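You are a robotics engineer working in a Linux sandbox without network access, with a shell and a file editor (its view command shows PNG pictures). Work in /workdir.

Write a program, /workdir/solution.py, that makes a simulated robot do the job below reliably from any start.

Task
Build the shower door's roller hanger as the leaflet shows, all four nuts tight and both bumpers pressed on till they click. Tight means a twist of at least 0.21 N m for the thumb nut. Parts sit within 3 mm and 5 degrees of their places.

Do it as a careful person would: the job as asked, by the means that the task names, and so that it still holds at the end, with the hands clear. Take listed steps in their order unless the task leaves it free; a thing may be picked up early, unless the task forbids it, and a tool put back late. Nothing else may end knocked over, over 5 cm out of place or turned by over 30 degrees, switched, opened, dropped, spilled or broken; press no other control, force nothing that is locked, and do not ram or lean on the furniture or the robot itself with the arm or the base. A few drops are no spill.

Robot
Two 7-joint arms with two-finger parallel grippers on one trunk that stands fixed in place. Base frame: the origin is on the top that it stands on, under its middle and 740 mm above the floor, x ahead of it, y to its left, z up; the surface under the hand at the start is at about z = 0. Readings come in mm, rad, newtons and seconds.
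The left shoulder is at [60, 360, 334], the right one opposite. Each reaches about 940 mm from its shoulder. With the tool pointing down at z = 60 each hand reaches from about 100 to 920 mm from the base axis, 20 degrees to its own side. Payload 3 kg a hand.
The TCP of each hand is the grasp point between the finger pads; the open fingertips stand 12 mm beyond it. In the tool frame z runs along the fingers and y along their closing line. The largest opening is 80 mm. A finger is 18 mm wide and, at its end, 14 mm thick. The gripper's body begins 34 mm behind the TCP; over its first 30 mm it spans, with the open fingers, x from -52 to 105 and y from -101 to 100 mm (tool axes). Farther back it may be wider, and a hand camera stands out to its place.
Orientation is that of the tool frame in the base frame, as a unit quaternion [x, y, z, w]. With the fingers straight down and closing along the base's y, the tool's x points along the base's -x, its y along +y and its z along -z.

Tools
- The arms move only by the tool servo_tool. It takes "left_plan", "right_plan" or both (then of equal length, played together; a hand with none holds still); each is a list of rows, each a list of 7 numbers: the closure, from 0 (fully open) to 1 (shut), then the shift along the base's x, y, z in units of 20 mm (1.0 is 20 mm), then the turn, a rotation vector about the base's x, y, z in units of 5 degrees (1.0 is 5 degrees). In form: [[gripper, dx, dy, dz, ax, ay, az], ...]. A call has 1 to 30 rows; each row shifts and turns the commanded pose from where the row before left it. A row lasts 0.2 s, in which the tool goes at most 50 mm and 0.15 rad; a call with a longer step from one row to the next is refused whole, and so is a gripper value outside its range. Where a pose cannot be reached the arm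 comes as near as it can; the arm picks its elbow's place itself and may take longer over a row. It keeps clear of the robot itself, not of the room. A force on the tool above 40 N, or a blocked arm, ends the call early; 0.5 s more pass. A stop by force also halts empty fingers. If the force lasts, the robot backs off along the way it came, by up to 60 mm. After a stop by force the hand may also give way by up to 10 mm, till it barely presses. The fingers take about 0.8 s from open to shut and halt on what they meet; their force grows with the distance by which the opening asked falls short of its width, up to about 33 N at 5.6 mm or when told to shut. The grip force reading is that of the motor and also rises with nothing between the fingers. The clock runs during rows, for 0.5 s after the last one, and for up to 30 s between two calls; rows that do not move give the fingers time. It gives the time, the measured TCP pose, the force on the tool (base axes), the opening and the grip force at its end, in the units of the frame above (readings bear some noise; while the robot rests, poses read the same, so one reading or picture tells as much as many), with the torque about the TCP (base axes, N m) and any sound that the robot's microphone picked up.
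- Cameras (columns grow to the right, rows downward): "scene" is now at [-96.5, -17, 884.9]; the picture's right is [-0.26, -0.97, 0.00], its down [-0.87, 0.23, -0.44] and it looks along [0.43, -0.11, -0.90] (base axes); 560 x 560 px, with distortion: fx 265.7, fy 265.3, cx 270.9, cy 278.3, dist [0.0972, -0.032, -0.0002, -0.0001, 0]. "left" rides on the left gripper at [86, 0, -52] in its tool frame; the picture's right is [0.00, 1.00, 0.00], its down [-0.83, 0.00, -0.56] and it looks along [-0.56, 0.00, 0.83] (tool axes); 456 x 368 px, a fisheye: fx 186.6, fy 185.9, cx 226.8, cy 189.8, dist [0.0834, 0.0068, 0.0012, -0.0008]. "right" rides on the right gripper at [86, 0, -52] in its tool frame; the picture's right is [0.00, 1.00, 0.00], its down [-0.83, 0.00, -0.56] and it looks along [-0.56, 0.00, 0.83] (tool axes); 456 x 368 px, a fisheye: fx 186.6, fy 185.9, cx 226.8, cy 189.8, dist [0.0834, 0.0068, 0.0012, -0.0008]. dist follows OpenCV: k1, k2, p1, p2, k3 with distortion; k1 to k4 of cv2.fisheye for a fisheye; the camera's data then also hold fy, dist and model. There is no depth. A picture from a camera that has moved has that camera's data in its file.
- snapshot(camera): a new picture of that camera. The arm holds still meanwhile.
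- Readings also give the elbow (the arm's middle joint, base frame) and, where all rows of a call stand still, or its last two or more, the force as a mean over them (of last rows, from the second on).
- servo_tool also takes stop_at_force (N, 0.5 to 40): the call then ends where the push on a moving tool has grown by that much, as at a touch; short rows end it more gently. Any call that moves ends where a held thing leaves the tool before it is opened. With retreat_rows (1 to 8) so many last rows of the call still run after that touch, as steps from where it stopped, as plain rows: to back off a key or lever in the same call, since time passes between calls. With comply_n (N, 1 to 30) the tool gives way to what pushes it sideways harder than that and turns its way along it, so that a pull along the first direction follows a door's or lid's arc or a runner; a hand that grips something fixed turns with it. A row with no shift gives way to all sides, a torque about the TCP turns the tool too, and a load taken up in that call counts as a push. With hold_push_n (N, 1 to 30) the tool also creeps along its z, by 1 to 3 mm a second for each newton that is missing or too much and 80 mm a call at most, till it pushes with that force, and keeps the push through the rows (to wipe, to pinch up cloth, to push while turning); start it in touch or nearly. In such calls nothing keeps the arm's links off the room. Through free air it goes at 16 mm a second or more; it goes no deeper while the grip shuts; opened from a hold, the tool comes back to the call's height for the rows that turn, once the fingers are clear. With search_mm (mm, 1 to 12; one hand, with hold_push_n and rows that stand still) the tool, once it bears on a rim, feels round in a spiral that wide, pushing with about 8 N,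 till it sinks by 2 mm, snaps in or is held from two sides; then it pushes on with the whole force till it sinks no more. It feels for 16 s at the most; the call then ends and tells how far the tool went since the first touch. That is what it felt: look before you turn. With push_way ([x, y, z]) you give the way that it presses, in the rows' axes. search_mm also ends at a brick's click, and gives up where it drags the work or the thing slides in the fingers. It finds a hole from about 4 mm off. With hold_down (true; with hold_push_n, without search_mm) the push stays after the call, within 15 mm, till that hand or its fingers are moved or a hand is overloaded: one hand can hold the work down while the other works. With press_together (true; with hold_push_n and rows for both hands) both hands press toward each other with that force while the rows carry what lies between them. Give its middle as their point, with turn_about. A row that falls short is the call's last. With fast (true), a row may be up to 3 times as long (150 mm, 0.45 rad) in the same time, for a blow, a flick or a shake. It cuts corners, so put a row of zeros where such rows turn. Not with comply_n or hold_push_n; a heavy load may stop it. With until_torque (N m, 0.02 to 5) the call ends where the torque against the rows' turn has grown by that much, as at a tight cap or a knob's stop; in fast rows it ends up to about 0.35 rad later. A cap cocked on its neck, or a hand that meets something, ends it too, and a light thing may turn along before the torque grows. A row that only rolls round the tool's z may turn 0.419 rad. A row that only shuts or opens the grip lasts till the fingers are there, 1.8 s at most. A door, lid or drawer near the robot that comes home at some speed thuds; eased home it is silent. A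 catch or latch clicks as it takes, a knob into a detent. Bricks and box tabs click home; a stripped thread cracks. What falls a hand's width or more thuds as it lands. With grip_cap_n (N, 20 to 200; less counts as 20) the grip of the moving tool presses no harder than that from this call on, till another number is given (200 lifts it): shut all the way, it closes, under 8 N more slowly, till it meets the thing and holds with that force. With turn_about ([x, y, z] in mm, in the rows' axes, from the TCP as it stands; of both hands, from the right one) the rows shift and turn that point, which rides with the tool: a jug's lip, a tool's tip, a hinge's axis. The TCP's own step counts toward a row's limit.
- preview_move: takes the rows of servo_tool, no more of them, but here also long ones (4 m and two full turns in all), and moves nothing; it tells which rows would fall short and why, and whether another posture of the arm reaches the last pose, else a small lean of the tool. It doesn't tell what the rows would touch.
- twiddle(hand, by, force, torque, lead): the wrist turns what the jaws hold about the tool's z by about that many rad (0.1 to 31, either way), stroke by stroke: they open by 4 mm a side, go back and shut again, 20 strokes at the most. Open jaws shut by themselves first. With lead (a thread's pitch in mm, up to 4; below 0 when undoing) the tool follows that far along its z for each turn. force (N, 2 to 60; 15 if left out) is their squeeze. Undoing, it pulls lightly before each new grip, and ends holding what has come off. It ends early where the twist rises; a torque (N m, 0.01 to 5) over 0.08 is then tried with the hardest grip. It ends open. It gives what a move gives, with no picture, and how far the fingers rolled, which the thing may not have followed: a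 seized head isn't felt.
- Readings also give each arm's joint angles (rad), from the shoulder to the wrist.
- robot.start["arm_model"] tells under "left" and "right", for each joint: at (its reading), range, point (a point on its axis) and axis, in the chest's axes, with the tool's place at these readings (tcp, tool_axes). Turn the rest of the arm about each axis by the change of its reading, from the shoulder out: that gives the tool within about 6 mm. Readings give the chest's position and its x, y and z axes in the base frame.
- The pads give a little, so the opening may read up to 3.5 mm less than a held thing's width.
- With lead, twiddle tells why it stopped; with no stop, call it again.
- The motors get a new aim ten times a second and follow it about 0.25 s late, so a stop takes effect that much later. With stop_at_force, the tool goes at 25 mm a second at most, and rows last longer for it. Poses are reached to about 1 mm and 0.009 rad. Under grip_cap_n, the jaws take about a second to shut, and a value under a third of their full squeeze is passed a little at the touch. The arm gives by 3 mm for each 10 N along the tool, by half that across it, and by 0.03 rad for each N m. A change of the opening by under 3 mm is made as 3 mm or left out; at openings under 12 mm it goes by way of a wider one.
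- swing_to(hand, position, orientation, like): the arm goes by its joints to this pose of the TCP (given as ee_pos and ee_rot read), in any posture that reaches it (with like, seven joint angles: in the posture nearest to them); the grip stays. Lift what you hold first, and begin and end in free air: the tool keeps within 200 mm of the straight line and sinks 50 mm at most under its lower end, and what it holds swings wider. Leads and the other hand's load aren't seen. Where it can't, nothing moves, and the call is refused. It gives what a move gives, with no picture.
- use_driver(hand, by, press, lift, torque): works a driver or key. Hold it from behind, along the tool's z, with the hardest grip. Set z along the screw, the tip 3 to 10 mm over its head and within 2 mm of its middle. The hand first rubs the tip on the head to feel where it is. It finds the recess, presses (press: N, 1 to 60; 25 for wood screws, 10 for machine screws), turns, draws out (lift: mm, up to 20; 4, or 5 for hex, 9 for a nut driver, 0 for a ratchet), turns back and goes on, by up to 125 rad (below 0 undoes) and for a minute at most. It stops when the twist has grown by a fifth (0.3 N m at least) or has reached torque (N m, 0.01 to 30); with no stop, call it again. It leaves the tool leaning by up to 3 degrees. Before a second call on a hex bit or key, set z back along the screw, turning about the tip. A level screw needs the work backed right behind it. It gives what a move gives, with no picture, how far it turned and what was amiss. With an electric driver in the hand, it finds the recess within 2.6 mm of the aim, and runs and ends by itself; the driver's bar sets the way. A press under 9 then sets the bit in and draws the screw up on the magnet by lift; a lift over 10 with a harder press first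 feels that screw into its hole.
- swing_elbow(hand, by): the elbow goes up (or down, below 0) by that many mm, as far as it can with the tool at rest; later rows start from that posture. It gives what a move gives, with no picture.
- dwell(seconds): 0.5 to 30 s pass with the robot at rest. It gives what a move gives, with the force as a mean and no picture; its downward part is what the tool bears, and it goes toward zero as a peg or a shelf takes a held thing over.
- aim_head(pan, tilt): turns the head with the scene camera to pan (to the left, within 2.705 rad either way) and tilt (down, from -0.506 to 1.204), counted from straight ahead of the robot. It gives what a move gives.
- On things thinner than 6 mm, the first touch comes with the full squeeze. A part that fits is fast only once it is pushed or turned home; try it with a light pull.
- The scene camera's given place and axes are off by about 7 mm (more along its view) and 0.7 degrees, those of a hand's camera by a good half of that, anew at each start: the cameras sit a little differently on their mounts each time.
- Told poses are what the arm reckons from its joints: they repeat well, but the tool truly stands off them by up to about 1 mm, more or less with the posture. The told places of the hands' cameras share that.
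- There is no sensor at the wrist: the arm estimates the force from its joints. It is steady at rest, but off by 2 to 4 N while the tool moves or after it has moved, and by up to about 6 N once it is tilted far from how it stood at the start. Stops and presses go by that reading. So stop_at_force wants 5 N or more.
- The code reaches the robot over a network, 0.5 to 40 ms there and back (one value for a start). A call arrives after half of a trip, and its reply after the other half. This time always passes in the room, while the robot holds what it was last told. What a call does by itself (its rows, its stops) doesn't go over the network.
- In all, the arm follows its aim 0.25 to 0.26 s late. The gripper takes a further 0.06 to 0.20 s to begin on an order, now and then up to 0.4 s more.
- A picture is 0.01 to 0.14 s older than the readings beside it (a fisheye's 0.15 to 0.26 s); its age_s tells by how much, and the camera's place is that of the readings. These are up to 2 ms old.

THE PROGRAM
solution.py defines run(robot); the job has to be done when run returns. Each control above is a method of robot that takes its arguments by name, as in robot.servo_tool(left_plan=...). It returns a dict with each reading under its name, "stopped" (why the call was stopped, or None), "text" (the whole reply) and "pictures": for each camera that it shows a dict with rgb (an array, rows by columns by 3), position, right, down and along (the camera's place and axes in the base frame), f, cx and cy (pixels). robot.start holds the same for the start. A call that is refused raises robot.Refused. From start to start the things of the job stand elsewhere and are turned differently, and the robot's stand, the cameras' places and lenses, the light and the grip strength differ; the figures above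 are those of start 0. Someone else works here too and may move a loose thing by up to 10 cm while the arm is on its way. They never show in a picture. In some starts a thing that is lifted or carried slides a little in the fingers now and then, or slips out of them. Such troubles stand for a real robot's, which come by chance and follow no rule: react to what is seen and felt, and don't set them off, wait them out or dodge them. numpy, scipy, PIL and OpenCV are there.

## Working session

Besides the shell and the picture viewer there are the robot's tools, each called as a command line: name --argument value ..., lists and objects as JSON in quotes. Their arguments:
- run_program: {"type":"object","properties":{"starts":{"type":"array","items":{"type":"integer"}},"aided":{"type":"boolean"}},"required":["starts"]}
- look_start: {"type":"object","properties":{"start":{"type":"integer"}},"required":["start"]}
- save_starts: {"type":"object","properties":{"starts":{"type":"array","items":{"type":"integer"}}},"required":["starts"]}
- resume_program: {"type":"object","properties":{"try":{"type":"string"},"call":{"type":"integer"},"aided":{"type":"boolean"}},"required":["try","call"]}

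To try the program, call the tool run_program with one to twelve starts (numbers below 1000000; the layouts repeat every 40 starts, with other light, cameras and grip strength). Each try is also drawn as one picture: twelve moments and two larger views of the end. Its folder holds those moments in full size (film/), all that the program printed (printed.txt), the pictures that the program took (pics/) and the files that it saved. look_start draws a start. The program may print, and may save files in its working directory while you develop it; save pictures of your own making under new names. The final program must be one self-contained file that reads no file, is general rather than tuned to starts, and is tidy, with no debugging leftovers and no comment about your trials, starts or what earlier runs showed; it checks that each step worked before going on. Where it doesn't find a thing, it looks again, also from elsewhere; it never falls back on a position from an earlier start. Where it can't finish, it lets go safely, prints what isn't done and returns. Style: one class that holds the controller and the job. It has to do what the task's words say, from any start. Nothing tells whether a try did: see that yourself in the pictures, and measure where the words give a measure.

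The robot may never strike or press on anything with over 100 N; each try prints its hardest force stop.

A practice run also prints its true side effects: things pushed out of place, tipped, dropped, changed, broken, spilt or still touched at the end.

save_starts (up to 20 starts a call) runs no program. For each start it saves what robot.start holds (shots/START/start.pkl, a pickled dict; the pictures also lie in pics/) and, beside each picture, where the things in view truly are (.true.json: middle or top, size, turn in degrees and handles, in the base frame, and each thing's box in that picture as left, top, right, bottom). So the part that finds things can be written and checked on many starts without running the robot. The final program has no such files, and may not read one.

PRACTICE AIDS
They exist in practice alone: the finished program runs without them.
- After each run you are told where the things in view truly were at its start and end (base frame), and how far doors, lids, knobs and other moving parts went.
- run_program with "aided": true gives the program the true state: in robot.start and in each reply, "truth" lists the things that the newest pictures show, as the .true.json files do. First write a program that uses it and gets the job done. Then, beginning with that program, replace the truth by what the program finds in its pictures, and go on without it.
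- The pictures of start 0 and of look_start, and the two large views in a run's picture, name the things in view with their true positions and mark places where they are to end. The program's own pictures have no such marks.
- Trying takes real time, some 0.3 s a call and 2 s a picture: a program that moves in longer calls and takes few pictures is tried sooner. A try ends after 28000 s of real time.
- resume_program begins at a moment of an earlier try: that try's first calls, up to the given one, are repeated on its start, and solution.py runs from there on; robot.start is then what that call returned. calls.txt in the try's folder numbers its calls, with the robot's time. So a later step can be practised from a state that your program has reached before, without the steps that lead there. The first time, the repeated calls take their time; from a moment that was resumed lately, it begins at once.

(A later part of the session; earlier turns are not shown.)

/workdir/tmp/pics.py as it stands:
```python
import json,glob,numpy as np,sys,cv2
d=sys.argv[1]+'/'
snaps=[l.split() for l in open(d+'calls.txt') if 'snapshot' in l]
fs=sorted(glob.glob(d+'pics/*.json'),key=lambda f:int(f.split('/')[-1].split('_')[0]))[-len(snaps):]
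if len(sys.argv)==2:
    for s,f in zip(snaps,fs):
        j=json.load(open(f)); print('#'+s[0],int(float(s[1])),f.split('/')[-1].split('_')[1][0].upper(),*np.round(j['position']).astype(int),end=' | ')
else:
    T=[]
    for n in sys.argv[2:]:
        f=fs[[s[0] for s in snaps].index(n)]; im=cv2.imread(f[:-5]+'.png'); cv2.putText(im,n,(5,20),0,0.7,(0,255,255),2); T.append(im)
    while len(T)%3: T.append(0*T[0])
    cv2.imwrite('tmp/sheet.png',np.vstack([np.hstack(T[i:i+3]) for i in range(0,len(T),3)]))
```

run_program --starts '[226,262,201,203,207,210,212,213,215,217,220,238]'

```text
start 226: the program ran to its end; ended at 1262 s after 747 calls; force stops 0; side effects: none; picture: runs/038_start226/film.png
truly, at the start (base frame, mm): gasket strip middle [401.0, -556.0, 14.0], turned -80.0 degrees; clamp bar middle [470.0, -544.0, 15.0], turned -80.0 degrees; axle bush middle [365.0, 43.0, 10.0], turned -20.0 degrees; door roller middle [184.0, 18.0, 8.0], turned 48.0 degrees; thick washer middle [352.0, -22.0, 21.0], turned -56.0 degrees; axle bush middle [424.0, 54.0, 10.0], turned 152.0 degrees; door roller middle [561.0, 28.0, 8.0], turned 99.0 degrees; thick washer middle [386.0, -71.0, 21.0], turned -56.0 degrees; thumb nut middle [461.0, -229.0, 6.0], turned 125.0 degrees; end bumper middle [342.0, -401.0, 9.0], turned 10.0 degrees; thumb nut middle [176.0, -294.0, 6.0], turned 165.0 degrees; thumb nut middle [284.0, -550.0, 6.0], turned -98.0 degrees; end bumper middle [198.0, -544.0, 9.0], turned 18.0 degrees; plate rest middle [436.0, -550.0, 6.0], turned -80.0 degrees; leaflet middle [652.0, -275.0, 133.0], turned -96.0 degrees; peg block middle [369.0, -47.0, 12.0], turned -56.0 degrees
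truly, at the end (base frame, mm): gasket strip middle [439.0, 39.0, 8.0], turned 0.0 degrees; clamp bar middle [430.0, 40.0, 3.0], turned -4.0 degrees; door roller middle [354.0, -317.0, 19.0], turned 17.0 degrees; pane sleeve middle [89.0, -231.0, 5.0], turned 63.0 degrees; door roller middle [356.0, -177.0, 19.0], turned 68.0 degrees; thick washer middle [357.0, -177.0, 30.0], turned -57.0 degrees; pane sleeve middle [254.0, -14.0, 5.0], turned 45.0 degrees; thumb nut middle [357.0, -178.0, 39.0], turned 125.0 degrees; end bumper middle [342.0, -401.0, 9.0], turned 10.0 degrees; thumb nut middle [176.0, -294.0, 6.0], turned 165.0 degrees; thumb nut middle [354.0, -318.0, 39.0], turned 114.0 degrees; end bumper middle [198.0, -544.0, 9.0], turned 18.0 degrees
Trouble: the bush slipped out of the fingers.
Trouble: the gasket slipped out of the fingers.
Trouble: the fingers did not close on the gasket.
Trouble: the fingers did not close on the gasket.
Trouble: the fingers did not close on the gasket.
Trouble: the fingers did not close on the gasket.
Trouble: the fingers did not close on the gasket.
Trouble: the fingers did not close on the gasket.
Trouble: the fingers did not close on the gasket.
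Trouble: the fingers did not close on the gasket.
Trouble: the fingers did not close on the gasket.
Trouble: the fingers did not close on the gasket.
Trouble: the fingers did not close on the gasket.
Trouble: the fingers did not close on the gasket.
Trouble: the fingers did not close on the gasket.
Giving up: a step failed again and again. Not done: gasket (clamp studs), left sleeve (clamp studs), right sleeve (clamp studs), clamp bar (clamp studs), left nut (clamp studs), right nut (clamp studs), left bumper, right bumper.

start 262: the program ran to its end; ended at 1659 s after 1284 calls; force stops 2, the hardest at 40 N; side effects: none; picture: runs/038_start262/film.png
truly, at the start (base frame, mm): gasket strip middle [98.0, -182.0, 14.0], turned -130.0 degrees; clamp bar middle [152.0, -227.0, 15.0], turned -130.0 degrees; axle bush middle [612.0, 268.0, 10.0], turned 26.0 degrees; door roller middle [505.0, 149.0, 8.0], turned -68.0 degrees; thick washer middle [438.0, 52.0, 21.0], turned -127.0 degrees; pane sleeve middle [454.0, 331.0, 5.0], turned 65.0 degrees; axle bush middle [182.0, 165.0, 10.0], turned -111.0 degrees; door roller middle [323.0, 138.0, 8.0], turned 118.0 degrees; thick washer middle [402.0, 4.0, 21.0], turned -127.0 degrees; pane sleeve middle [271.0, 365.0, 5.0], turned 144.0 degrees; thumb nut middle [6.0, -188.0, 6.0], turned -14.0 degrees; thumb nut middle [-12.0, -95.0, 6.0], turned -12.0 degrees; end bumper middle [28.0, -141.0, 9.0], turned 83.0 degrees; thumb nut middle [288.0, -76.0, 6.0], turned -129.0 degrees; thumb nut middle [-112.0, 60.0, 6.0], turned -105.0 degrees; end bumper middle [11.0, 142.0, 9.0], turned -126.0 degrees
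truly, at the end (base frame, mm): gasket strip middle [174.0, 39.0, 10.0], turned -136.0 degrees; clamp bar middle [174.0, 39.0, 25.0], turned -136.0 degrees; door roller middle [265.0, 45.0, 19.0], turned -69.0 degrees; thick washer middle [265.0, 45.0, 30.0], turned -129.0 degrees; door roller middle [165.0, -52.0, 19.0], turned 163.0 degrees; thick washer middle [165.0, -52.0, 30.0], turned -142.0 degrees; thumb nut middle [207.0, 70.0, 34.0], turned 26.0 degrees; thumb nut middle [142.0, 8.0, 34.0], turned 122.0 degrees; end bumper middle [248.0, 110.0, 19.0], turned -22.0 degrees; thumb nut middle [266.0, 45.0, 39.0], turned -148.0 degrees; thumb nut middle [165.0, -52.0, 39.0], turned -103.0 degrees; end bumper middle [100.0, -33.0, 19.0], turned 104.0 degrees
Trouble: the sleeve slipped out of the fingers.
Trouble: the clamp bar has tipped between the fingers.
Trouble: the bumper slipped out of the fingers.
Trouble: the bumper slipped out of the fingers.
The roller hanger is built.

start 201: the program ran to its end; ended at 1132 s after 735 calls; force stops 0; side effects: none; picture: runs/038_start201/film.png
truly, at the start (base frame, mm): gasket strip middle [277.0, -218.0, 14.0], turned -86.0 degrees; clamp bar middle [347.0, -212.0, 15.0], turned -86.0 degrees; axle bush middle [381.0, 536.0, 10.0], turned 113.0 degrees; door roller middle [197.0, 212.0, 8.0], turned 1.0 degrees; thick washer middle [406.0, 398.0, 21.0], turned -74.0 degrees; pane sleeve middle [307.0, 261.0, 5.0], turned 124.0 degrees; axle bush middle [279.0, 411.0, 10.0], turned 114.0 degrees; door roller middle [513.0, 346.0, 8.0], turned -92.0 degrees; thick washer middle [423.0, 341.0, 21.0], turned -74.0 degrees; pane sleeve middle [478.0, 279.0, 5.0], turned -61.0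 degrees; thumb nut middle [446.0, 122.0, 6.0], turned 148.0 degrees; thumb nut middle [191.0, -217.0, 6.0], turned 135.0 degrees; end bumper middle [196.0, -114.0, 9.0], turned -146.0 degrees; thumb nut middle [197.0, 24.0, 6.0], turned 92.0 degrees; thumb nut middle [484.0, 17.0, 6.0], turned -157.0 degrees; end bumper middle [68.0, -87.0, 9.0], turned -79.0 degrees
truly, at the end (base frame, mm): gasket strip middle [295.0, 103.0, 10.0], turned -92.0 degrees; clamp bar middle [296.0, 104.0, 25.0], turned -92.0 degrees; door roller middle [352.0, 32.0, 19.0], turned -16.0 degrees; thick washer middle [352.0, 32.0, 30.0], turned -156.0 degrees; door roller middle [357.0, 171.0, 19.0], turned -93.0 degrees; thick washer middle [357.0, 171.0, 30.0], turned -16.0 degrees; thumb nut middle [357.0, 171.0, 39.0], turned 124.0 degrees; thumb nut middle [294.0, 58.0, 34.0], turned 104.0 degrees; end bumper middle [292.0, 0.0, 19.0], turned -51.0 degrees; thumb nut middle [297.0, 148.0, 34.0], turned 78.0 degrees; thumb nut middle [352.0, 31.0, 39.0], turned -168.0 degrees; end bumper middle [299.0, 206.0, 19.0], turned 159.0 degrees
The roller hanger is built.

start 203: the program ran to its end; ended at 418 s after 242 calls; force stops 4, the hardest at 56 N; side effects: dh washer0 is still touched; picture: runs/038_start203/film.png
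truly, at the start (base frame, mm): gasket strip middle [344.0, -148.0, 14.0], turned -118.0 degrees; clamp bar middle [406.0, -180.0, 15.0], turned -118.0 degrees; axle bush middle [382.0, 274.0, 10.0], turned 143.0 degrees; door roller middle [75.0, 85.0, 8.0], turned 134.0 degrees; thick washer middle [264.0, 388.0, 21.0], turned -58.0 degrees; pane sleeve middle [413.0, 498.0, 5.0], turned -76.0 degrees; axle bush middle [170.0, 136.0, 10.0], turned -73.0 degrees; door roller middle [317.0, 573.0, 8.0], turned 54.0 degrees; thick washer middle [295.0, 337.0, 21.0], turned -58.0 degrees; thumb nut middle [254.0, -90.0, 6.0], turned -7.0 degrees; thumb nut middle [156.0, 29.0, 6.0], turned -71.0 degrees; end bumper middle [449.0, -77.0, 9.0], turned -94.0 degrees; thumb nut middle [261.0, -242.0, 6.0], turned 71.0 degrees; thumb nut middle [396.0, 50.0, 6.0], turned -119.0 degrees; end bumper middle [120.0, -68.0, 9.0], turned -96.0 degrees; leaflet middle [611.0, 44.0, 133.0], turned -94.0 degrees
truly, at the end (base frame, mm): gasket strip middle [344.0, -148.0, 14.0], turned -118.0 degrees; clamp bar middle [406.0, -180.0, 15.0], turned -118.0 degrees; axle bush middle [299.0, 36.0, 18.0], turned 139.0 degrees; door roller middle [300.0, 36.0, 19.0], turned 25.0 degrees; thick washer middle [124.0, 412.0, 14.0], turned -67.0 degrees; pane sleeve middle [383.0, 625.0, 5.0], turned 177.0 degrees; axle bush middle [270.0, 173.0, 18.0], turned -33.0 degrees; door roller middle [270.0, 173.0, 19.0], turned -12.0 degrees; thick washer middle [159.0, 354.0, 21.0], turned -23.0 degrees; pane sleeve middle [193.0, 247.0, 5.0], turned 168.0 degrees; thumb nut middle [254.0, -90.0, 6.0], turned -7.0 degrees; thumb nut middle [156.0, 29.0, 6.0], turned -71.0 degrees; end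 bumper middle [449.0, -77.0, 9.0], turned -94.0 degrees; thumb nut middle [261.0, -242.0, 6.0], turned 71.0 degrees; thumb nut middle [390.0, 50.0, 6.0], turned -111.0 degrees; end bumper middle [120.0, -68.0, 9.0], turned -96.0 degrees
Trouble: the right arm was stopped on its way.
Trouble: the right arm was stopped on its way.
Trouble: the right arm was stopped on its way.
Trouble: the right arm was stopped on its way.
Trouble: the right arm was stopped on its way.
Giving up: a step failed again and again. Not done: left washer (axle stud), right washer (axle stud), left nut (axle stud), right nut (axle stud), gasket (clamp studs), left sleeve (clamp studs), right sleeve (clamp studs), clamp bar (clamp studs), left nut (clamp studs), right nut (clamp studs), left bumper, right bumper.

start 207: the program ran to its end; ended at 1139 s after 763 calls; force stops 0; side effects: none; picture: runs/038_start207/film.png
truly, at the start (base frame, mm): gasket strip middle [301.0, -252.0, 14.0], turned -116.0 degrees; clamp bar middle [364.0, -282.0, 15.0], turned -116.0 degrees; axle bush middle [383.0, 231.0, 10.0], turned 94.0 degrees; door roller middle [208.0, 240.0, 8.0], turned 73.0 degrees; thick washer middle [477.0, 292.0, 21.0], turned -66.0 degrees; axle bush middle [469.0, 382.0, 10.0], turned 58.0 degrees; door roller middle [447.0, 95.0, 8.0], turned 35.0 degrees; thick washer middle [502.0, 237.0, 21.0], turned -66.0 degrees; pane sleeve middle [421.0, 311.0, 5.0], turned 32.0 degrees; thumb nut middle [451.0, 6.0, 6.0], turned 77.0 degrees; thumb nut middle [510.0, -155.0, 6.0], turned 120.0 degrees; end bumper middle [194.0, -190.0, 9.0], turned -177.0 degrees; thumb nut middle [140.0, -227.0, 6.0], turned 163.0 degrees; thumb nut middle [522.0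, -63.0, 6.0], turned -81.0 degrees; end bumper middle [83.0, -213.0, 9.0], turned -42.0 degrees; leaflet middle [659.0, 50.0, 133.0], turned -90.0 degrees
truly, at the end (base frame, mm): gasket strip middle [297.0, 51.0, 10.0], turned -92.0 degrees; clamp bar middle [296.0, 52.0, 25.0], turned -92.0 degrees; door roller middle [353.0, -20.0, 19.0], turned 57.0 degrees; thick washer middle [358.0, 119.0, 30.0], turned -25.0 degrees; door roller middle [358.0, 120.0, 19.0], turned 19.0 degrees; thick washer middle [353.0, -20.0, 30.0], turned -52.0 degrees; thumb nut middle [358.0, 119.0, 39.0], turned 25.0 degrees; thumb nut middle [353.0, -21.0, 39.0], turned -174.0 degrees; end bumper middle [300.0, 154.0, 19.0], turned 36.0 degrees; thumb nut middle [295.0, 7.0, 34.0], turned 22.0 degrees; thumb nut middle [298.0, 97.0, 34.0], turned -108.0 degrees; end bumper middle [293.0, -51.0, 19.0], turned -165.0 degrees
The roller hanger is built.

start 210: the program ran to its end; ended at 1266 s after 844 calls; force stops 0; side effects: none; picture: runs/038_start210/film.png
truly, at the start (base frame, mm): gasket strip middle [424.0, -251.0, 14.0], turned -96.0 degrees; clamp bar middle [494.0, -258.0, 15.0], turned -96.0 degrees; axle bush middle [302.0, 339.0, 10.0], turned -166.0 degrees; door roller middle [278.0, 481.0, 8.0], turned -23.0 degrees; thick washer middle [483.0, 209.0, 21.0], turned -71.0 degrees; pane sleeve middle [227.0, 381.0, 5.0], turned -58.0 degrees; axle bush middle [425.0, 60.0, 10.0], turned 63.0 degrees; door roller middle [198.0, 21.0, 8.0], turned -51.0 degrees; thick washer middle [503.0, 152.0, 21.0], turned -71.0 degrees; pane sleeve middle [373.0, 251.0, 5.0], turned 129.0 degrees; thumb nut middle [202.0, -151.0, 6.0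], turned -170.0 degrees; thumb nut middle [141.0, -59.0, 6.0], turned -99.0 degrees; end bumper middle [268.0, -334.0, 9.0], turned -65.0 degrees; thumb nut middle [274.0, -133.0, 6.0], turned 92.0 degrees; thumb nut middle [220.0, -276.0, 6.0], turned -114.0 degrees; end bumper middle [453.0, 15.0, 9.0], turned -168.0 degrees
truly, at the end (base frame, mm): gasket strip middle [295.0, 51.0, 10.0], turned -94.0 degrees; clamp bar middle [296.0, 52.0, 25.0], turned -93.0 degrees; door roller middle [350.0, -21.0, 19.0], turned -41.0 degrees; thick washer middle [358.0, 119.0, 30.0], turned -75.0 degrees; door roller middle [358.0, 119.0, 19.0], turned -9.0 degrees; thick washer middle [350.0, -21.0, 30.0], turned -75.0 degrees; thumb nut middle [350.0, -21.0, 39.0], turned 135.0 degrees; thumb nut middle [298.0, 97.0, 34.0], turned -115.0 degrees; end bumper middle [301.0, 155.0, 19.0], turned 128.0 degrees; thumb nut middle [358.0, 118.0, 39.0], turned 68.0 degrees; thumb nut middle [293.0, 7.0, 34.0], turned 154.0 degrees; end bumper middle [289.0, -51.0, 19.0], turned -103.0 degrees
The roller hanger is built.

start 212: the program ran to its end; ended at 1222 s after 797 calls; force stops 0; side effects: none; picture: runs/038_start212/film.png
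truly, at the start (base frame, mm): gasket strip middle [343.0, -189.0, 14.0], turned -68.0 degrees; clamp bar middle [408.0, -163.0, 15.0], turned -68.0 degrees; axle bush middle [446.0, 283.0, 10.0], turned 19.0 degrees; door roller middle [161.0, -81.0, 8.0], turned 72.0 degrees; thick washer middle [336.0, 316.0, 21.0], turned -64.0 degrees; pane sleeve middle [253.0, 400.0, 5.0], turned -134.0 degrees; axle bush middle [485.0, 454.0, 10.0], turned -152.0 degrees; door roller middle [441.0, 374.0, 8.0], turned 46.0 degrees; thick washer middle [362.0, 262.0, 21.0], turned -64.0 degrees; thumb nut middle [259.0, -366.0, 6.0], turned 125.0 degrees; end bumper middle [260.0, -260.0, 9.0], turned 47.0 degrees; thumb nut middle [42.0, -250.0, 6.0], turned -129.0 degrees; thumb nut middle [432.0, -302.0, 6.0], turned -43.0 degrees; end bumper middle [247.0, -105.0, 9.0], turned -86.0 degrees; plate rest middle [376.0, -176.0, 6.0], turned -68.0 degrees; leaflet middle [595.0, 37.0, 133.0], turned -88.0 degrees
truly, at the end (base frame, mm): gasket strip middle [249.0, 51.0, 10.0], turned -93.0 degrees; clamp bar middle [248.0, 51.0, 25.0], turned -92.0 degrees; door roller middle [304.0, -22.0, 19.0], turned -5.0 degrees; thick washer middle [304.0, -22.0, 30.0], turned -20.0 degrees; door roller middle [310.0, 118.0, 19.0], turned 44.0 degrees; thick washer middle [310.0, 118.0, 30.0], turned -112.0 degrees; thumb nut middle [304.0, -22.0, 39.0], turned -3.0 degrees; thumb nut middle [250.0, 96.0, 34.0], turned -82.0 degrees; end bumper middle [252.0, 154.0, 19.0], turned 70.0 degrees; thumb nut middle [246.0, 6.0, 34.0], turned -157.0 degrees; thumb nut middle [310.0, 118.0, 39.0], turned 7.0 degrees; end bumper middle [243.0, -52.0, 19.0], turned -162.0 degrees
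The roller hanger is built.

start 213: the program ran to its end; ended at 1164 s after 758 calls; force stops 0; side effects: none; picture: runs/038_start213/film.png
truly, at the start (base frame, mm): gasket strip middle [468.0, -228.0, 14.0], turned -86.0 degrees; clamp bar middle [538.0, -224.0, 15.0], turned -86.0 degrees; axle bush middle [305.0, 272.0, 10.0], turned -50.0 degrees; door roller middle [212.0, -21.0, 8.0], turned 45.0 degrees; thick washer middle [402.0, 316.0, 21.0], turned -88.0 degrees; pane sleeve middle [424.0, 494.0, 5.0], turned -51.0 degrees; axle bush middle [215.0, 187.0, 10.0], turned 145.0 degrees; door roller middle [259.0, 372.0, 8.0], turned 5.0 degrees; thick washer middle [405.0, 256.0, 21.0], turned -88.0 degrees; pane sleeve middle [123.0, 241.0, 5.0], turned 39.0 degrees; thumb nut middle [403.0, -186.0, 6.0], turned -170.0 degrees; thumb nut middle [210.0, -115.0, 6.0], turned 72.0 degrees; end bumper middle [443.0, -99.0, 9.0], turned 168.0 degrees; thumb nut middle [346.0, -287.0, 6.0], turned -138.0 degrees; thumb nut middle [441.0, 105.0, 6.0], turned 91.0 degrees; end bumper middle [415.0, -308.0, 9.0], turned -32.0 degrees
truly, at the end (base frame, mm): gasket strip middle [297.0, 51.0, 10.0], turned -91.0 degrees; clamp bar middle [296.0, 50.0, 25.0], turned -91.0 degrees; door roller middle [356.0, 119.0, 19.0], turned 74.0 degrees; thick washer middle [355.0, -20.0, 30.0], turned -133.0 degrees; door roller middle [354.0, -20.0, 19.0], turned 33.0 degrees; thick washer middle [356.0, 120.0, 30.0], turned -13.0 degrees; thumb nut middle [354.0, -20.0, 39.0], turned -123.0 degrees; thumb nut middle [296.0, 6.0, 34.0], turned 51.0 degrees; end bumper middle [295.0, -52.0, 19.0], turned 142.0 degrees; thumb nut middle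 [297.0, 96.0, 34.0], turned 160.0 degrees; thumb nut middle [356.0, 120.0, 39.0], turned 61.0 degrees; end bumper middle [298.0, 154.0, 19.0], turned 70.0 degrees
The roller hanger is built.

start 215: the program ran to its end; ended at 1025 s after 705 calls; force stops 0; side effects: none; picture: runs/038_start215/film.png
truly, at the start (base frame, mm): gasket strip middle [424.0, -349.0, 14.0], turned -101.0 degrees; clamp bar middle [493.0, -363.0, 15.0], turned -101.0 degrees; axle bush middle [228.0, 168.0, 10.0], turned -168.0 degrees; door roller middle [219.0, -7.0, 8.0], turned -25.0 degrees; thick washer middle [323.0, 187.0, 21.0], turned -96.0 degrees; pane sleeve middle [407.0, 251.0, 5.0], turned -10.0 degrees; axle bush middle [201.0, 288.0, 10.0], turned -5.0 degrees; door roller middle [202.0, -189.0, 8.0], turned 24.0 degrees; thick washer middle [316.0, 127.0, 21.0], turned -96.0 degrees; pane sleeve middle [528.0, -28.0, 5.0], turned -127.0 degrees; thumb nut middle [522.0, -127.0, 6.0], turned 114.0 degrees; thumb nut middle [207.0, 83.0, 6.0], turned -110.0 degrees; end bumper middle [284.0, -258.0, 9.0], turned -18.0 degrees; thumb nut middle [297.0, -206.0, 6.0], turned 177.0 degrees; thumb nut middle [475.0, -183.0, 6.0], turned -72.0 degrees; end bumper middle [314.0, -353.0, 9.0], turned 57.0 degrees
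truly, at the end (base frame, mm): gasket strip middle [297.0, -48.0, 10.0], turned -92.0 degrees; clamp bar middle [296.0, -49.0, 25.0], turned -93.0 degrees; door roller middle [358.0, 20.0, 19.0], turned 3.0 degrees; thick washer middle [353.0, -120.0, 30.0], turned -83.0 degrees; door roller middle [353.0, -120.0, 19.0], turned -23.0 degrees; thick washer middle [358.0, 20.0, 30.0], turned -98.0 degrees; thumb nut middle [295.0, -93.0, 34.0], turned 73.0 degrees; thumb nut middle [358.0, 19.0, 39.0], turned 169.0 degrees; end bumper middle [292.0, -151.0, 19.0], turned -123.0 degrees; thumb nut middle [298.0, -3.0, 34.0], turned 153.0 degrees; thumb nut middle [353.0, -121.0, 39.0], turned -29.0 degrees; end bumper middle [301.0, 55.0, 19.0], turned 48.0 degrees
The roller hanger is built.

start 217: the program ran to its end; ended at 1085 s after 751 calls; force stops 0; side effects: none; picture: runs/038_start217/film.png
truly, at the start (base frame, mm): gasket strip middle [442.0, -352.0, 14.0], turned -81.0 degrees; clamp bar middle [511.0, -341.0, 15.0], turned -81.0 degrees; axle bush middle [482.0, -78.0, 10.0], turned -52.0 degrees; door roller middle [369.0, 293.0, 8.0], turned -35.0 degrees; thick washer middle [473.0, 167.0, 21.0], turned -85.0 degrees; pane sleeve middle [391.0, 107.0, 5.0], turned 128.0 degrees; axle bush middle [424.0, -27.0, 10.0], turned -155.0 degrees; door roller middle [217.0, 39.0, 8.0], turned 28.0 degrees; thick washer middle [479.0, 108.0, 21.0], turned -85.0 degrees; thumb nut middle [215.0, -334.0, 6.0], turned 86.0 degrees; thumb nut middle [273.0, -457.0, 6.0], turned 6.0 degrees; end bumper middle [168.0, -62.0, 9.0], turned -173.0 degrees; thumb nut middle [178.0, -138.0, 6.0], turned -57.0 degrees; thumb nut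 middle [283.0, -266.0, 6.0], turned -96.0 degrees; end bumper middle [211.0, -84.0, 9.0], turned -87.0 degrees; plate rest middle [476.0, -347.0, 6.0], turned -81.0 degrees
truly, at the end (base frame, mm): gasket strip middle [294.0, -46.0, 10.0], turned 89.0 degrees; clamp bar middle [294.0, -47.0, 25.0], turned -91.0 degrees; door roller middle [354.0, 22.0, 19.0], turned 23.0 degrees; thick washer middle [355.0, 22.0, 30.0], turned -102.0 degrees; pane sleeve middle [295.0, -2.0, 17.0], turned -159.0 degrees; door roller middle [352.0, -118.0, 19.0], turned -2.0 degrees; thick washer middle [351.0, -118.0, 30.0], turned -57.0 degrees; thumb nut middle [293.0, -92.0, 34.0], turned 33.0 degrees; thumb nut middle [295.0, -2.0, 34.0], turned -3.0 degrees; end bumper middle [296.0, 56.0, 19.0], turned -86.0 degrees; thumb nut middle [351.0, -118.0, 39.0], turned -103.0 degrees; thumb nut middle [355.0, 22.0, 39.0], turned -173.0 degrees; end bumper middle [292.0, -150.0, 19.0], turned 81.0 degrees
The roller hanger is built.

start 220: the program ran to its end; ended at 1241 s after 822 calls; force stops 0; side effects: none; picture: runs/038_start220/film.png
truly, at the start (base frame, mm): gasket strip middle [342.0, -439.0, 14.0], turned -96.0 degrees; clamp bar middle [412.0, -446.0, 15.0], turned -96.0 degrees; axle bush middle [286.0, 132.0, 10.0], turned -30.0 degrees; door roller middle [121.0, 162.0, 8.0], turned 36.0 degrees; thick washer middle [443.0, 137.0, 21.0], turned -118.0 degrees; axle bush middle [301.0, 353.0, 10.0], turned -81.0 degrees; door roller middle [307.0, 43.0, 8.0], turned -165.0 degrees; thick washer middle [414.0, 84.0, 21.0], turned -118.0 degrees; thumb nut middle [428.0, -145.0, 6.0], turned 31.0 degrees; thumb nut middle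 [433.0, -40.0, 6.0], turned -27.0 degrees; end bumper middle [415.0, -289.0, 9.0], turned 24.0 degrees; thumb nut middle [297.0, -316.0, 6.0], turned 84.0 degrees; thumb nut middle [160.0, -241.0, 6.0], turned 70.0 degrees; end bumper middle [501.0, -392.0, 9.0], turned 37.0 degrees; leaflet middle [616.0, -61.0, 133.0], turned -82.0 degrees; plate rest middle [377.0, -442.0, 6.0], turned -96.0 degrees
truly, at the end (base frame, mm): gasket strip middle [295.0, -149.0, 10.0], turned -91.0 degrees; clamp bar middle [295.0, -149.0, 25.0], turned 89.0 degrees; door roller middle [353.0, -220.0, 19.0], turned 21.0 degrees; thick washer middle [353.0, -220.0, 30.0], turned -75.0 degrees; door roller middle [355.0, -80.0, 19.0], turned -106.0 degrees; thumb nut middle [355.0, -80.0, 39.0], turned -2.0 degrees; thumb nut middle [353.0, -220.0, 39.0], turned 6.0 degrees; end bumper middle [294.0, -252.0, 19.0], turned -161.0 degrees; thumb nut middle [296.0, -104.0, 34.0], turned 16.0 degrees; thumb nut middle [294.0, -194.0, 34.0], turned 12.0 degrees; end bumper middle [296.0, -46.0, 19.0], turned 156.0 degrees
The roller hanger is built.

start 238: the program ran to its end; ended at 1367 s after 893 calls; force stops 0; side effects: none; picture: runs/038_start238/film.png
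truly, at the start (base frame, mm): gasket strip middle [370.0, -482.0, 14.0], turned -76.0 degrees; clamp bar middle [437.0, -465.0, 15.0], turned -76.0 degrees; axle bush middle [481.0, -250.0, 10.0], turned -65.0 degrees; door roller middle [110.0, -239.0, 8.0], turned -169.0 degrees; thick washer middle [517.0, 35.0, 21.0], turned -111.0 degrees; pane sleeve middle [295.0, 210.0, 5.0], turned 135.0 degrees; axle bush middle [325.0, -68.0, 10.0], turned -38.0 degrees; door roller middle [363.0, 80.0, 8.0], turned -142.0 degrees; thick washer middle [495.0, -21.0, 21.0], turned -111.0 degrees; pane sleeve middle [199.0, -68.0, 5.0], turned -107.0 degrees; thumb nut middle [508.0, -374.0, 6.0], turned 42.0 degrees; thumb nut middle [295.0, -454.0, 6.0], turned 75.0 degrees; end bumper middle [196.0, -525.0, 9.0], turned -73.0 degrees; thumb nut middle [364.0, -610.0, 6.0], turned 58.0 degrees; thumb nut middle [210.0, -404.0, 6.0], turned 100.0 degrees; end bumper middle [156.0, -672.0, 9.0], turned 137.0 degrees
truly, at the end (base frame, mm): gasket strip middle [296.0, -248.0, 10.0], turned -92.0 degrees; clamp bar middle [295.0, -247.0, 25.0], turned -91.0 degrees; door roller middle [354.0, -318.0, 19.0], turned 175.0 degrees; door roller middle [355.0, -178.0, 19.0], turned -172.0 degrees; thick washer middle [354.0, -318.0, 30.0], turned -96.0 degrees; thumb nut middle [353.0, -318.0, 39.0], turned 8.0 degrees; thumb nut middle [297.0, -202.0, 34.0], turned -54.0 degrees; end bumper middle [298.0, -144.0, 19.0], turned 179.0 degrees; thumb nut middle [356.0, -178.0, 39.0], turned 31.0 degrees; thumb nut middle [295.0, -292.0, 34.0], turned -116.0 degrees; end bumper middle [294.0, -350.0, 19.0], turned -66.0 degrees
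Trouble: the nut slipped out of the fingers.
The roller hanger is built.
```

View /workdir/runs/038_start203/film.png

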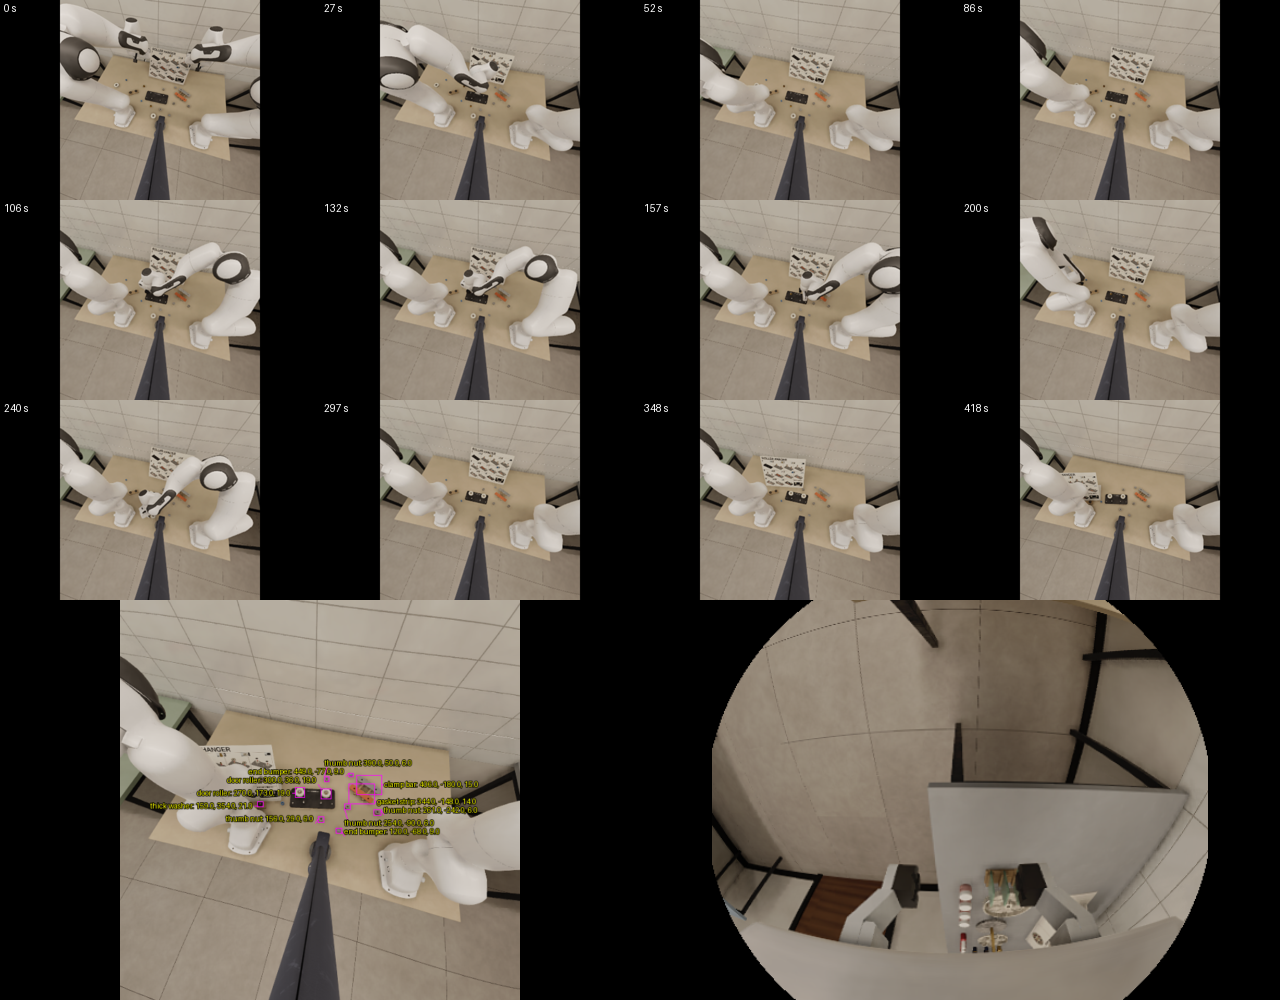

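```bash
cd /workdir; python3 tmp/pics.py runs/038_start203; echo; sed -n '150,242p' runs/038_start203/calls.txt | awk '{printf "%s:%s:%s ", $1,$2,substr($4,1,7)}'; echo; python3 tmp/pics.py runs/038_start226 | tr '|' '\n' | awk '$2>480' | tr '\n' '|'
```

```text
#8 11 L 217 167 194 | #12 16 L 229 186 163 | #16 21 L 347 85 162 | #20 25 L 320 159 262 | #24 31 L 79 80 260 | #28 36 L 318 480 261 | #32 44 L 641 400 262 | #37 54 L 0 560 262 | #42 67 L -160 160 261 | #47 77 L 320 0 261 | #55 96 R 193 30 164 | #59 101 R 258 18 162 | #63 106 R 363 147 163 | #67 110 R 230 74 117 | #78 122 R 390 147 143 | #95 141 R 387 147 142 | #99 144 R 424 200 117 | #110 157 R 328 -53 142 | #130 182 R 328 -53 142 | #136 194 L 314 486 112 | #147 209 L 224 148 143 | #156 220 L 223 148 143 | #163 238 R 160 170 68 | #174 253 R 209 74 74 | #180 259 R 219 58 70 | #184 263 R 203 87 112 | #192 274 R 330 -52 143 | #201 284 R 330 -53 142 | 
150:212.5:servo_t 151:213.5:servo_t 152:216.6:servo_t 153:217.6:servo_t 154:219.8:servo_t 155:220.8:dwell 156:220.9:snapsho 157:221.3:preview 158:227.2:servo_t 159:227.3:preview 160:234.0:servo_t 161:237.5:servo_t 162:238.6:dwell 163:238.6:snapsho 164:239.8:servo_t 165:240.8:servo_t 166:241.7:servo_t 167:242.6:servo_t 168:244.6:servo_t 169:246.2:servo_t 170:247.8:servo_t 171:248.1:preview 172:252.3:servo_t 173:253.3:dwell 174:253.3:snapsho 175:254.5:servo_t 176:256.3:servo_t 177:257.2:servo_t 178:258.4:servo_t 179:259.4:dwell 180:259.4:snapsho 181:260.5:preview 182:262.3:servo_t 183:263.3:dwell 184:263.3:snapsho 185:265.2:servo_t 186:267.1:servo_t 187:268.7:servo_t 188:270.3:servo_t 189:270.4:preview 190:273.1:servo_t 191:274.1:dwell 192:274.2:snapsho 193:275.4:servo_t 194:276.4:servo_t 195:277.3:servo_t 196:278.2:servo_t 197:281.4:servo_t 198:282.3:servo_t 199:283.7:servo_t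 200:284.7:dwell 201:284.7:snapsho 202:287.4:preview 203:294.1:servo_t 204:296.6:swing_t 205:300.9:preview 206:307.3:servo_t 207:308.3:servo_t 208:309.4:servo_t 209:312.5:preview 210:318.2:servo_t 211:322.4:preview 212:329.0:servo_t 213:331.4:servo_t 214:332.3:servo_t 215:335.3:preview 216:341.9:servo_t 217:344.0:servo_t 218:348.0:preview 219:354.6:servo_t 220:357.6:servo_t 221:358.6:servo_t 222:361.2:preview 223:367.9:servo_t 224:370.9:servo_t 225:375.3:preview 226:375.4:preview 227:375.5:preview 228:375.6:preview 229:375.7:preview 230:375.8:preview 231:376.3:preview 232:381.7:servo_t 233:382.8:servo_t 234:386.4:preview 235:391.7:servo_t 236:395.9:preview 237:402.5:servo_t 238:406.3:servo_t 239:407.3:servo_t 240:407.3:preview 241:413.9:servo_t 242:418.0:servo_t 
 #338 485 L 268 -318 142 | #408 609 L 435 -350 142 | #415 625 R 392 -497 142 | #430 642 R 569 -536 190 | #434 646 R 448 -467 190 | #438 650 R 450 -605 191 | #450 684 R 392 41 148 | #456 691 R 414 40 147 | #463 707 L 353 38 110 | #467 710 L 365 72 191 | #471 714 L 446 -39 189 | #475 718 L 504 86 192 | #490 751 L 391 -26 191 | #494 756 L 518 31 191 | #498 760 L 407 113 190 | #512 793 L 368 3 191 | #516 796 L 507 -3 190 | #520 800 L 442 118 190 | #534 832 L 519 40 190 | #538 836 L 399 108 190 | #542 839 L 399 -29 191 | #556 870 L 519 48 191 | #560 875 L 390 103 191 | #564 879 L 408 -34 190 | #577 911 L 496 -16 191 | #581 915 L 459 118 190 | #585 919 L 362 18 190 | #603 965 R 511 74 190 | #607 968 R 372 82 190 | #611 972 R 434 -40 190 | #622 1003 R 520 42 190 | #626 1007 R 397 107 191 | #630 1010 R 403 -31 190 | #643 1044 R 456 -38 190 | #647 1048 R 501 92 191 | #651 1052 R 366 65 191 | #665 1086 R 486 105 190 | #669 1090 R 361 46 191 | #673 1093 R 473 -33 190 | #687 1127 R 368 75 190 | #691 1131 R 445 -40 191 | #695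 1134 R 507 83 190 | #706 1167 R 445 -40 191 | #710 1170 R 507 83 190 | #714 1174 R 370 76 190 | #728 1213 R 520 44 190 | #732 1216 R 397 107 190 | #736 1220 R 403 -32 191 |
```

```bash
cd /workdir; ls; ls runs | tail -20; wc -l solution.py src/*; cmp solution.py tmp/final_038.py && echo same
```

```text
base.py
cam.py
ex1.py
ex2.py
ex3.py
ex4.py
ex5.py
ex6.py
mk.sh
pics
runs
shots
solution.py
src
start0
tmp
037_start159
037_start160
037_start161
037_start163
037_start174
037_start186
037_start194
037_start222
038_start201
038_start203
038_start207
038_start210
038_start212
038_start213
038_start215
038_start217
038_start220
038_start226
038_start238
038_start262
  1921 solution.py
   135 src/a0_head.py
   141 src/a1_shapes.py
   281 src/a2_vision.py
   243 src/b0_motion.py
   226 src/c0_plan.py
   314 src/d0_look.py
   323 src/e0_handle.py
   256 src/f0_job.py
     2 src/y0_run.py
    84 src/z_debug.py
  3926 total
same
```

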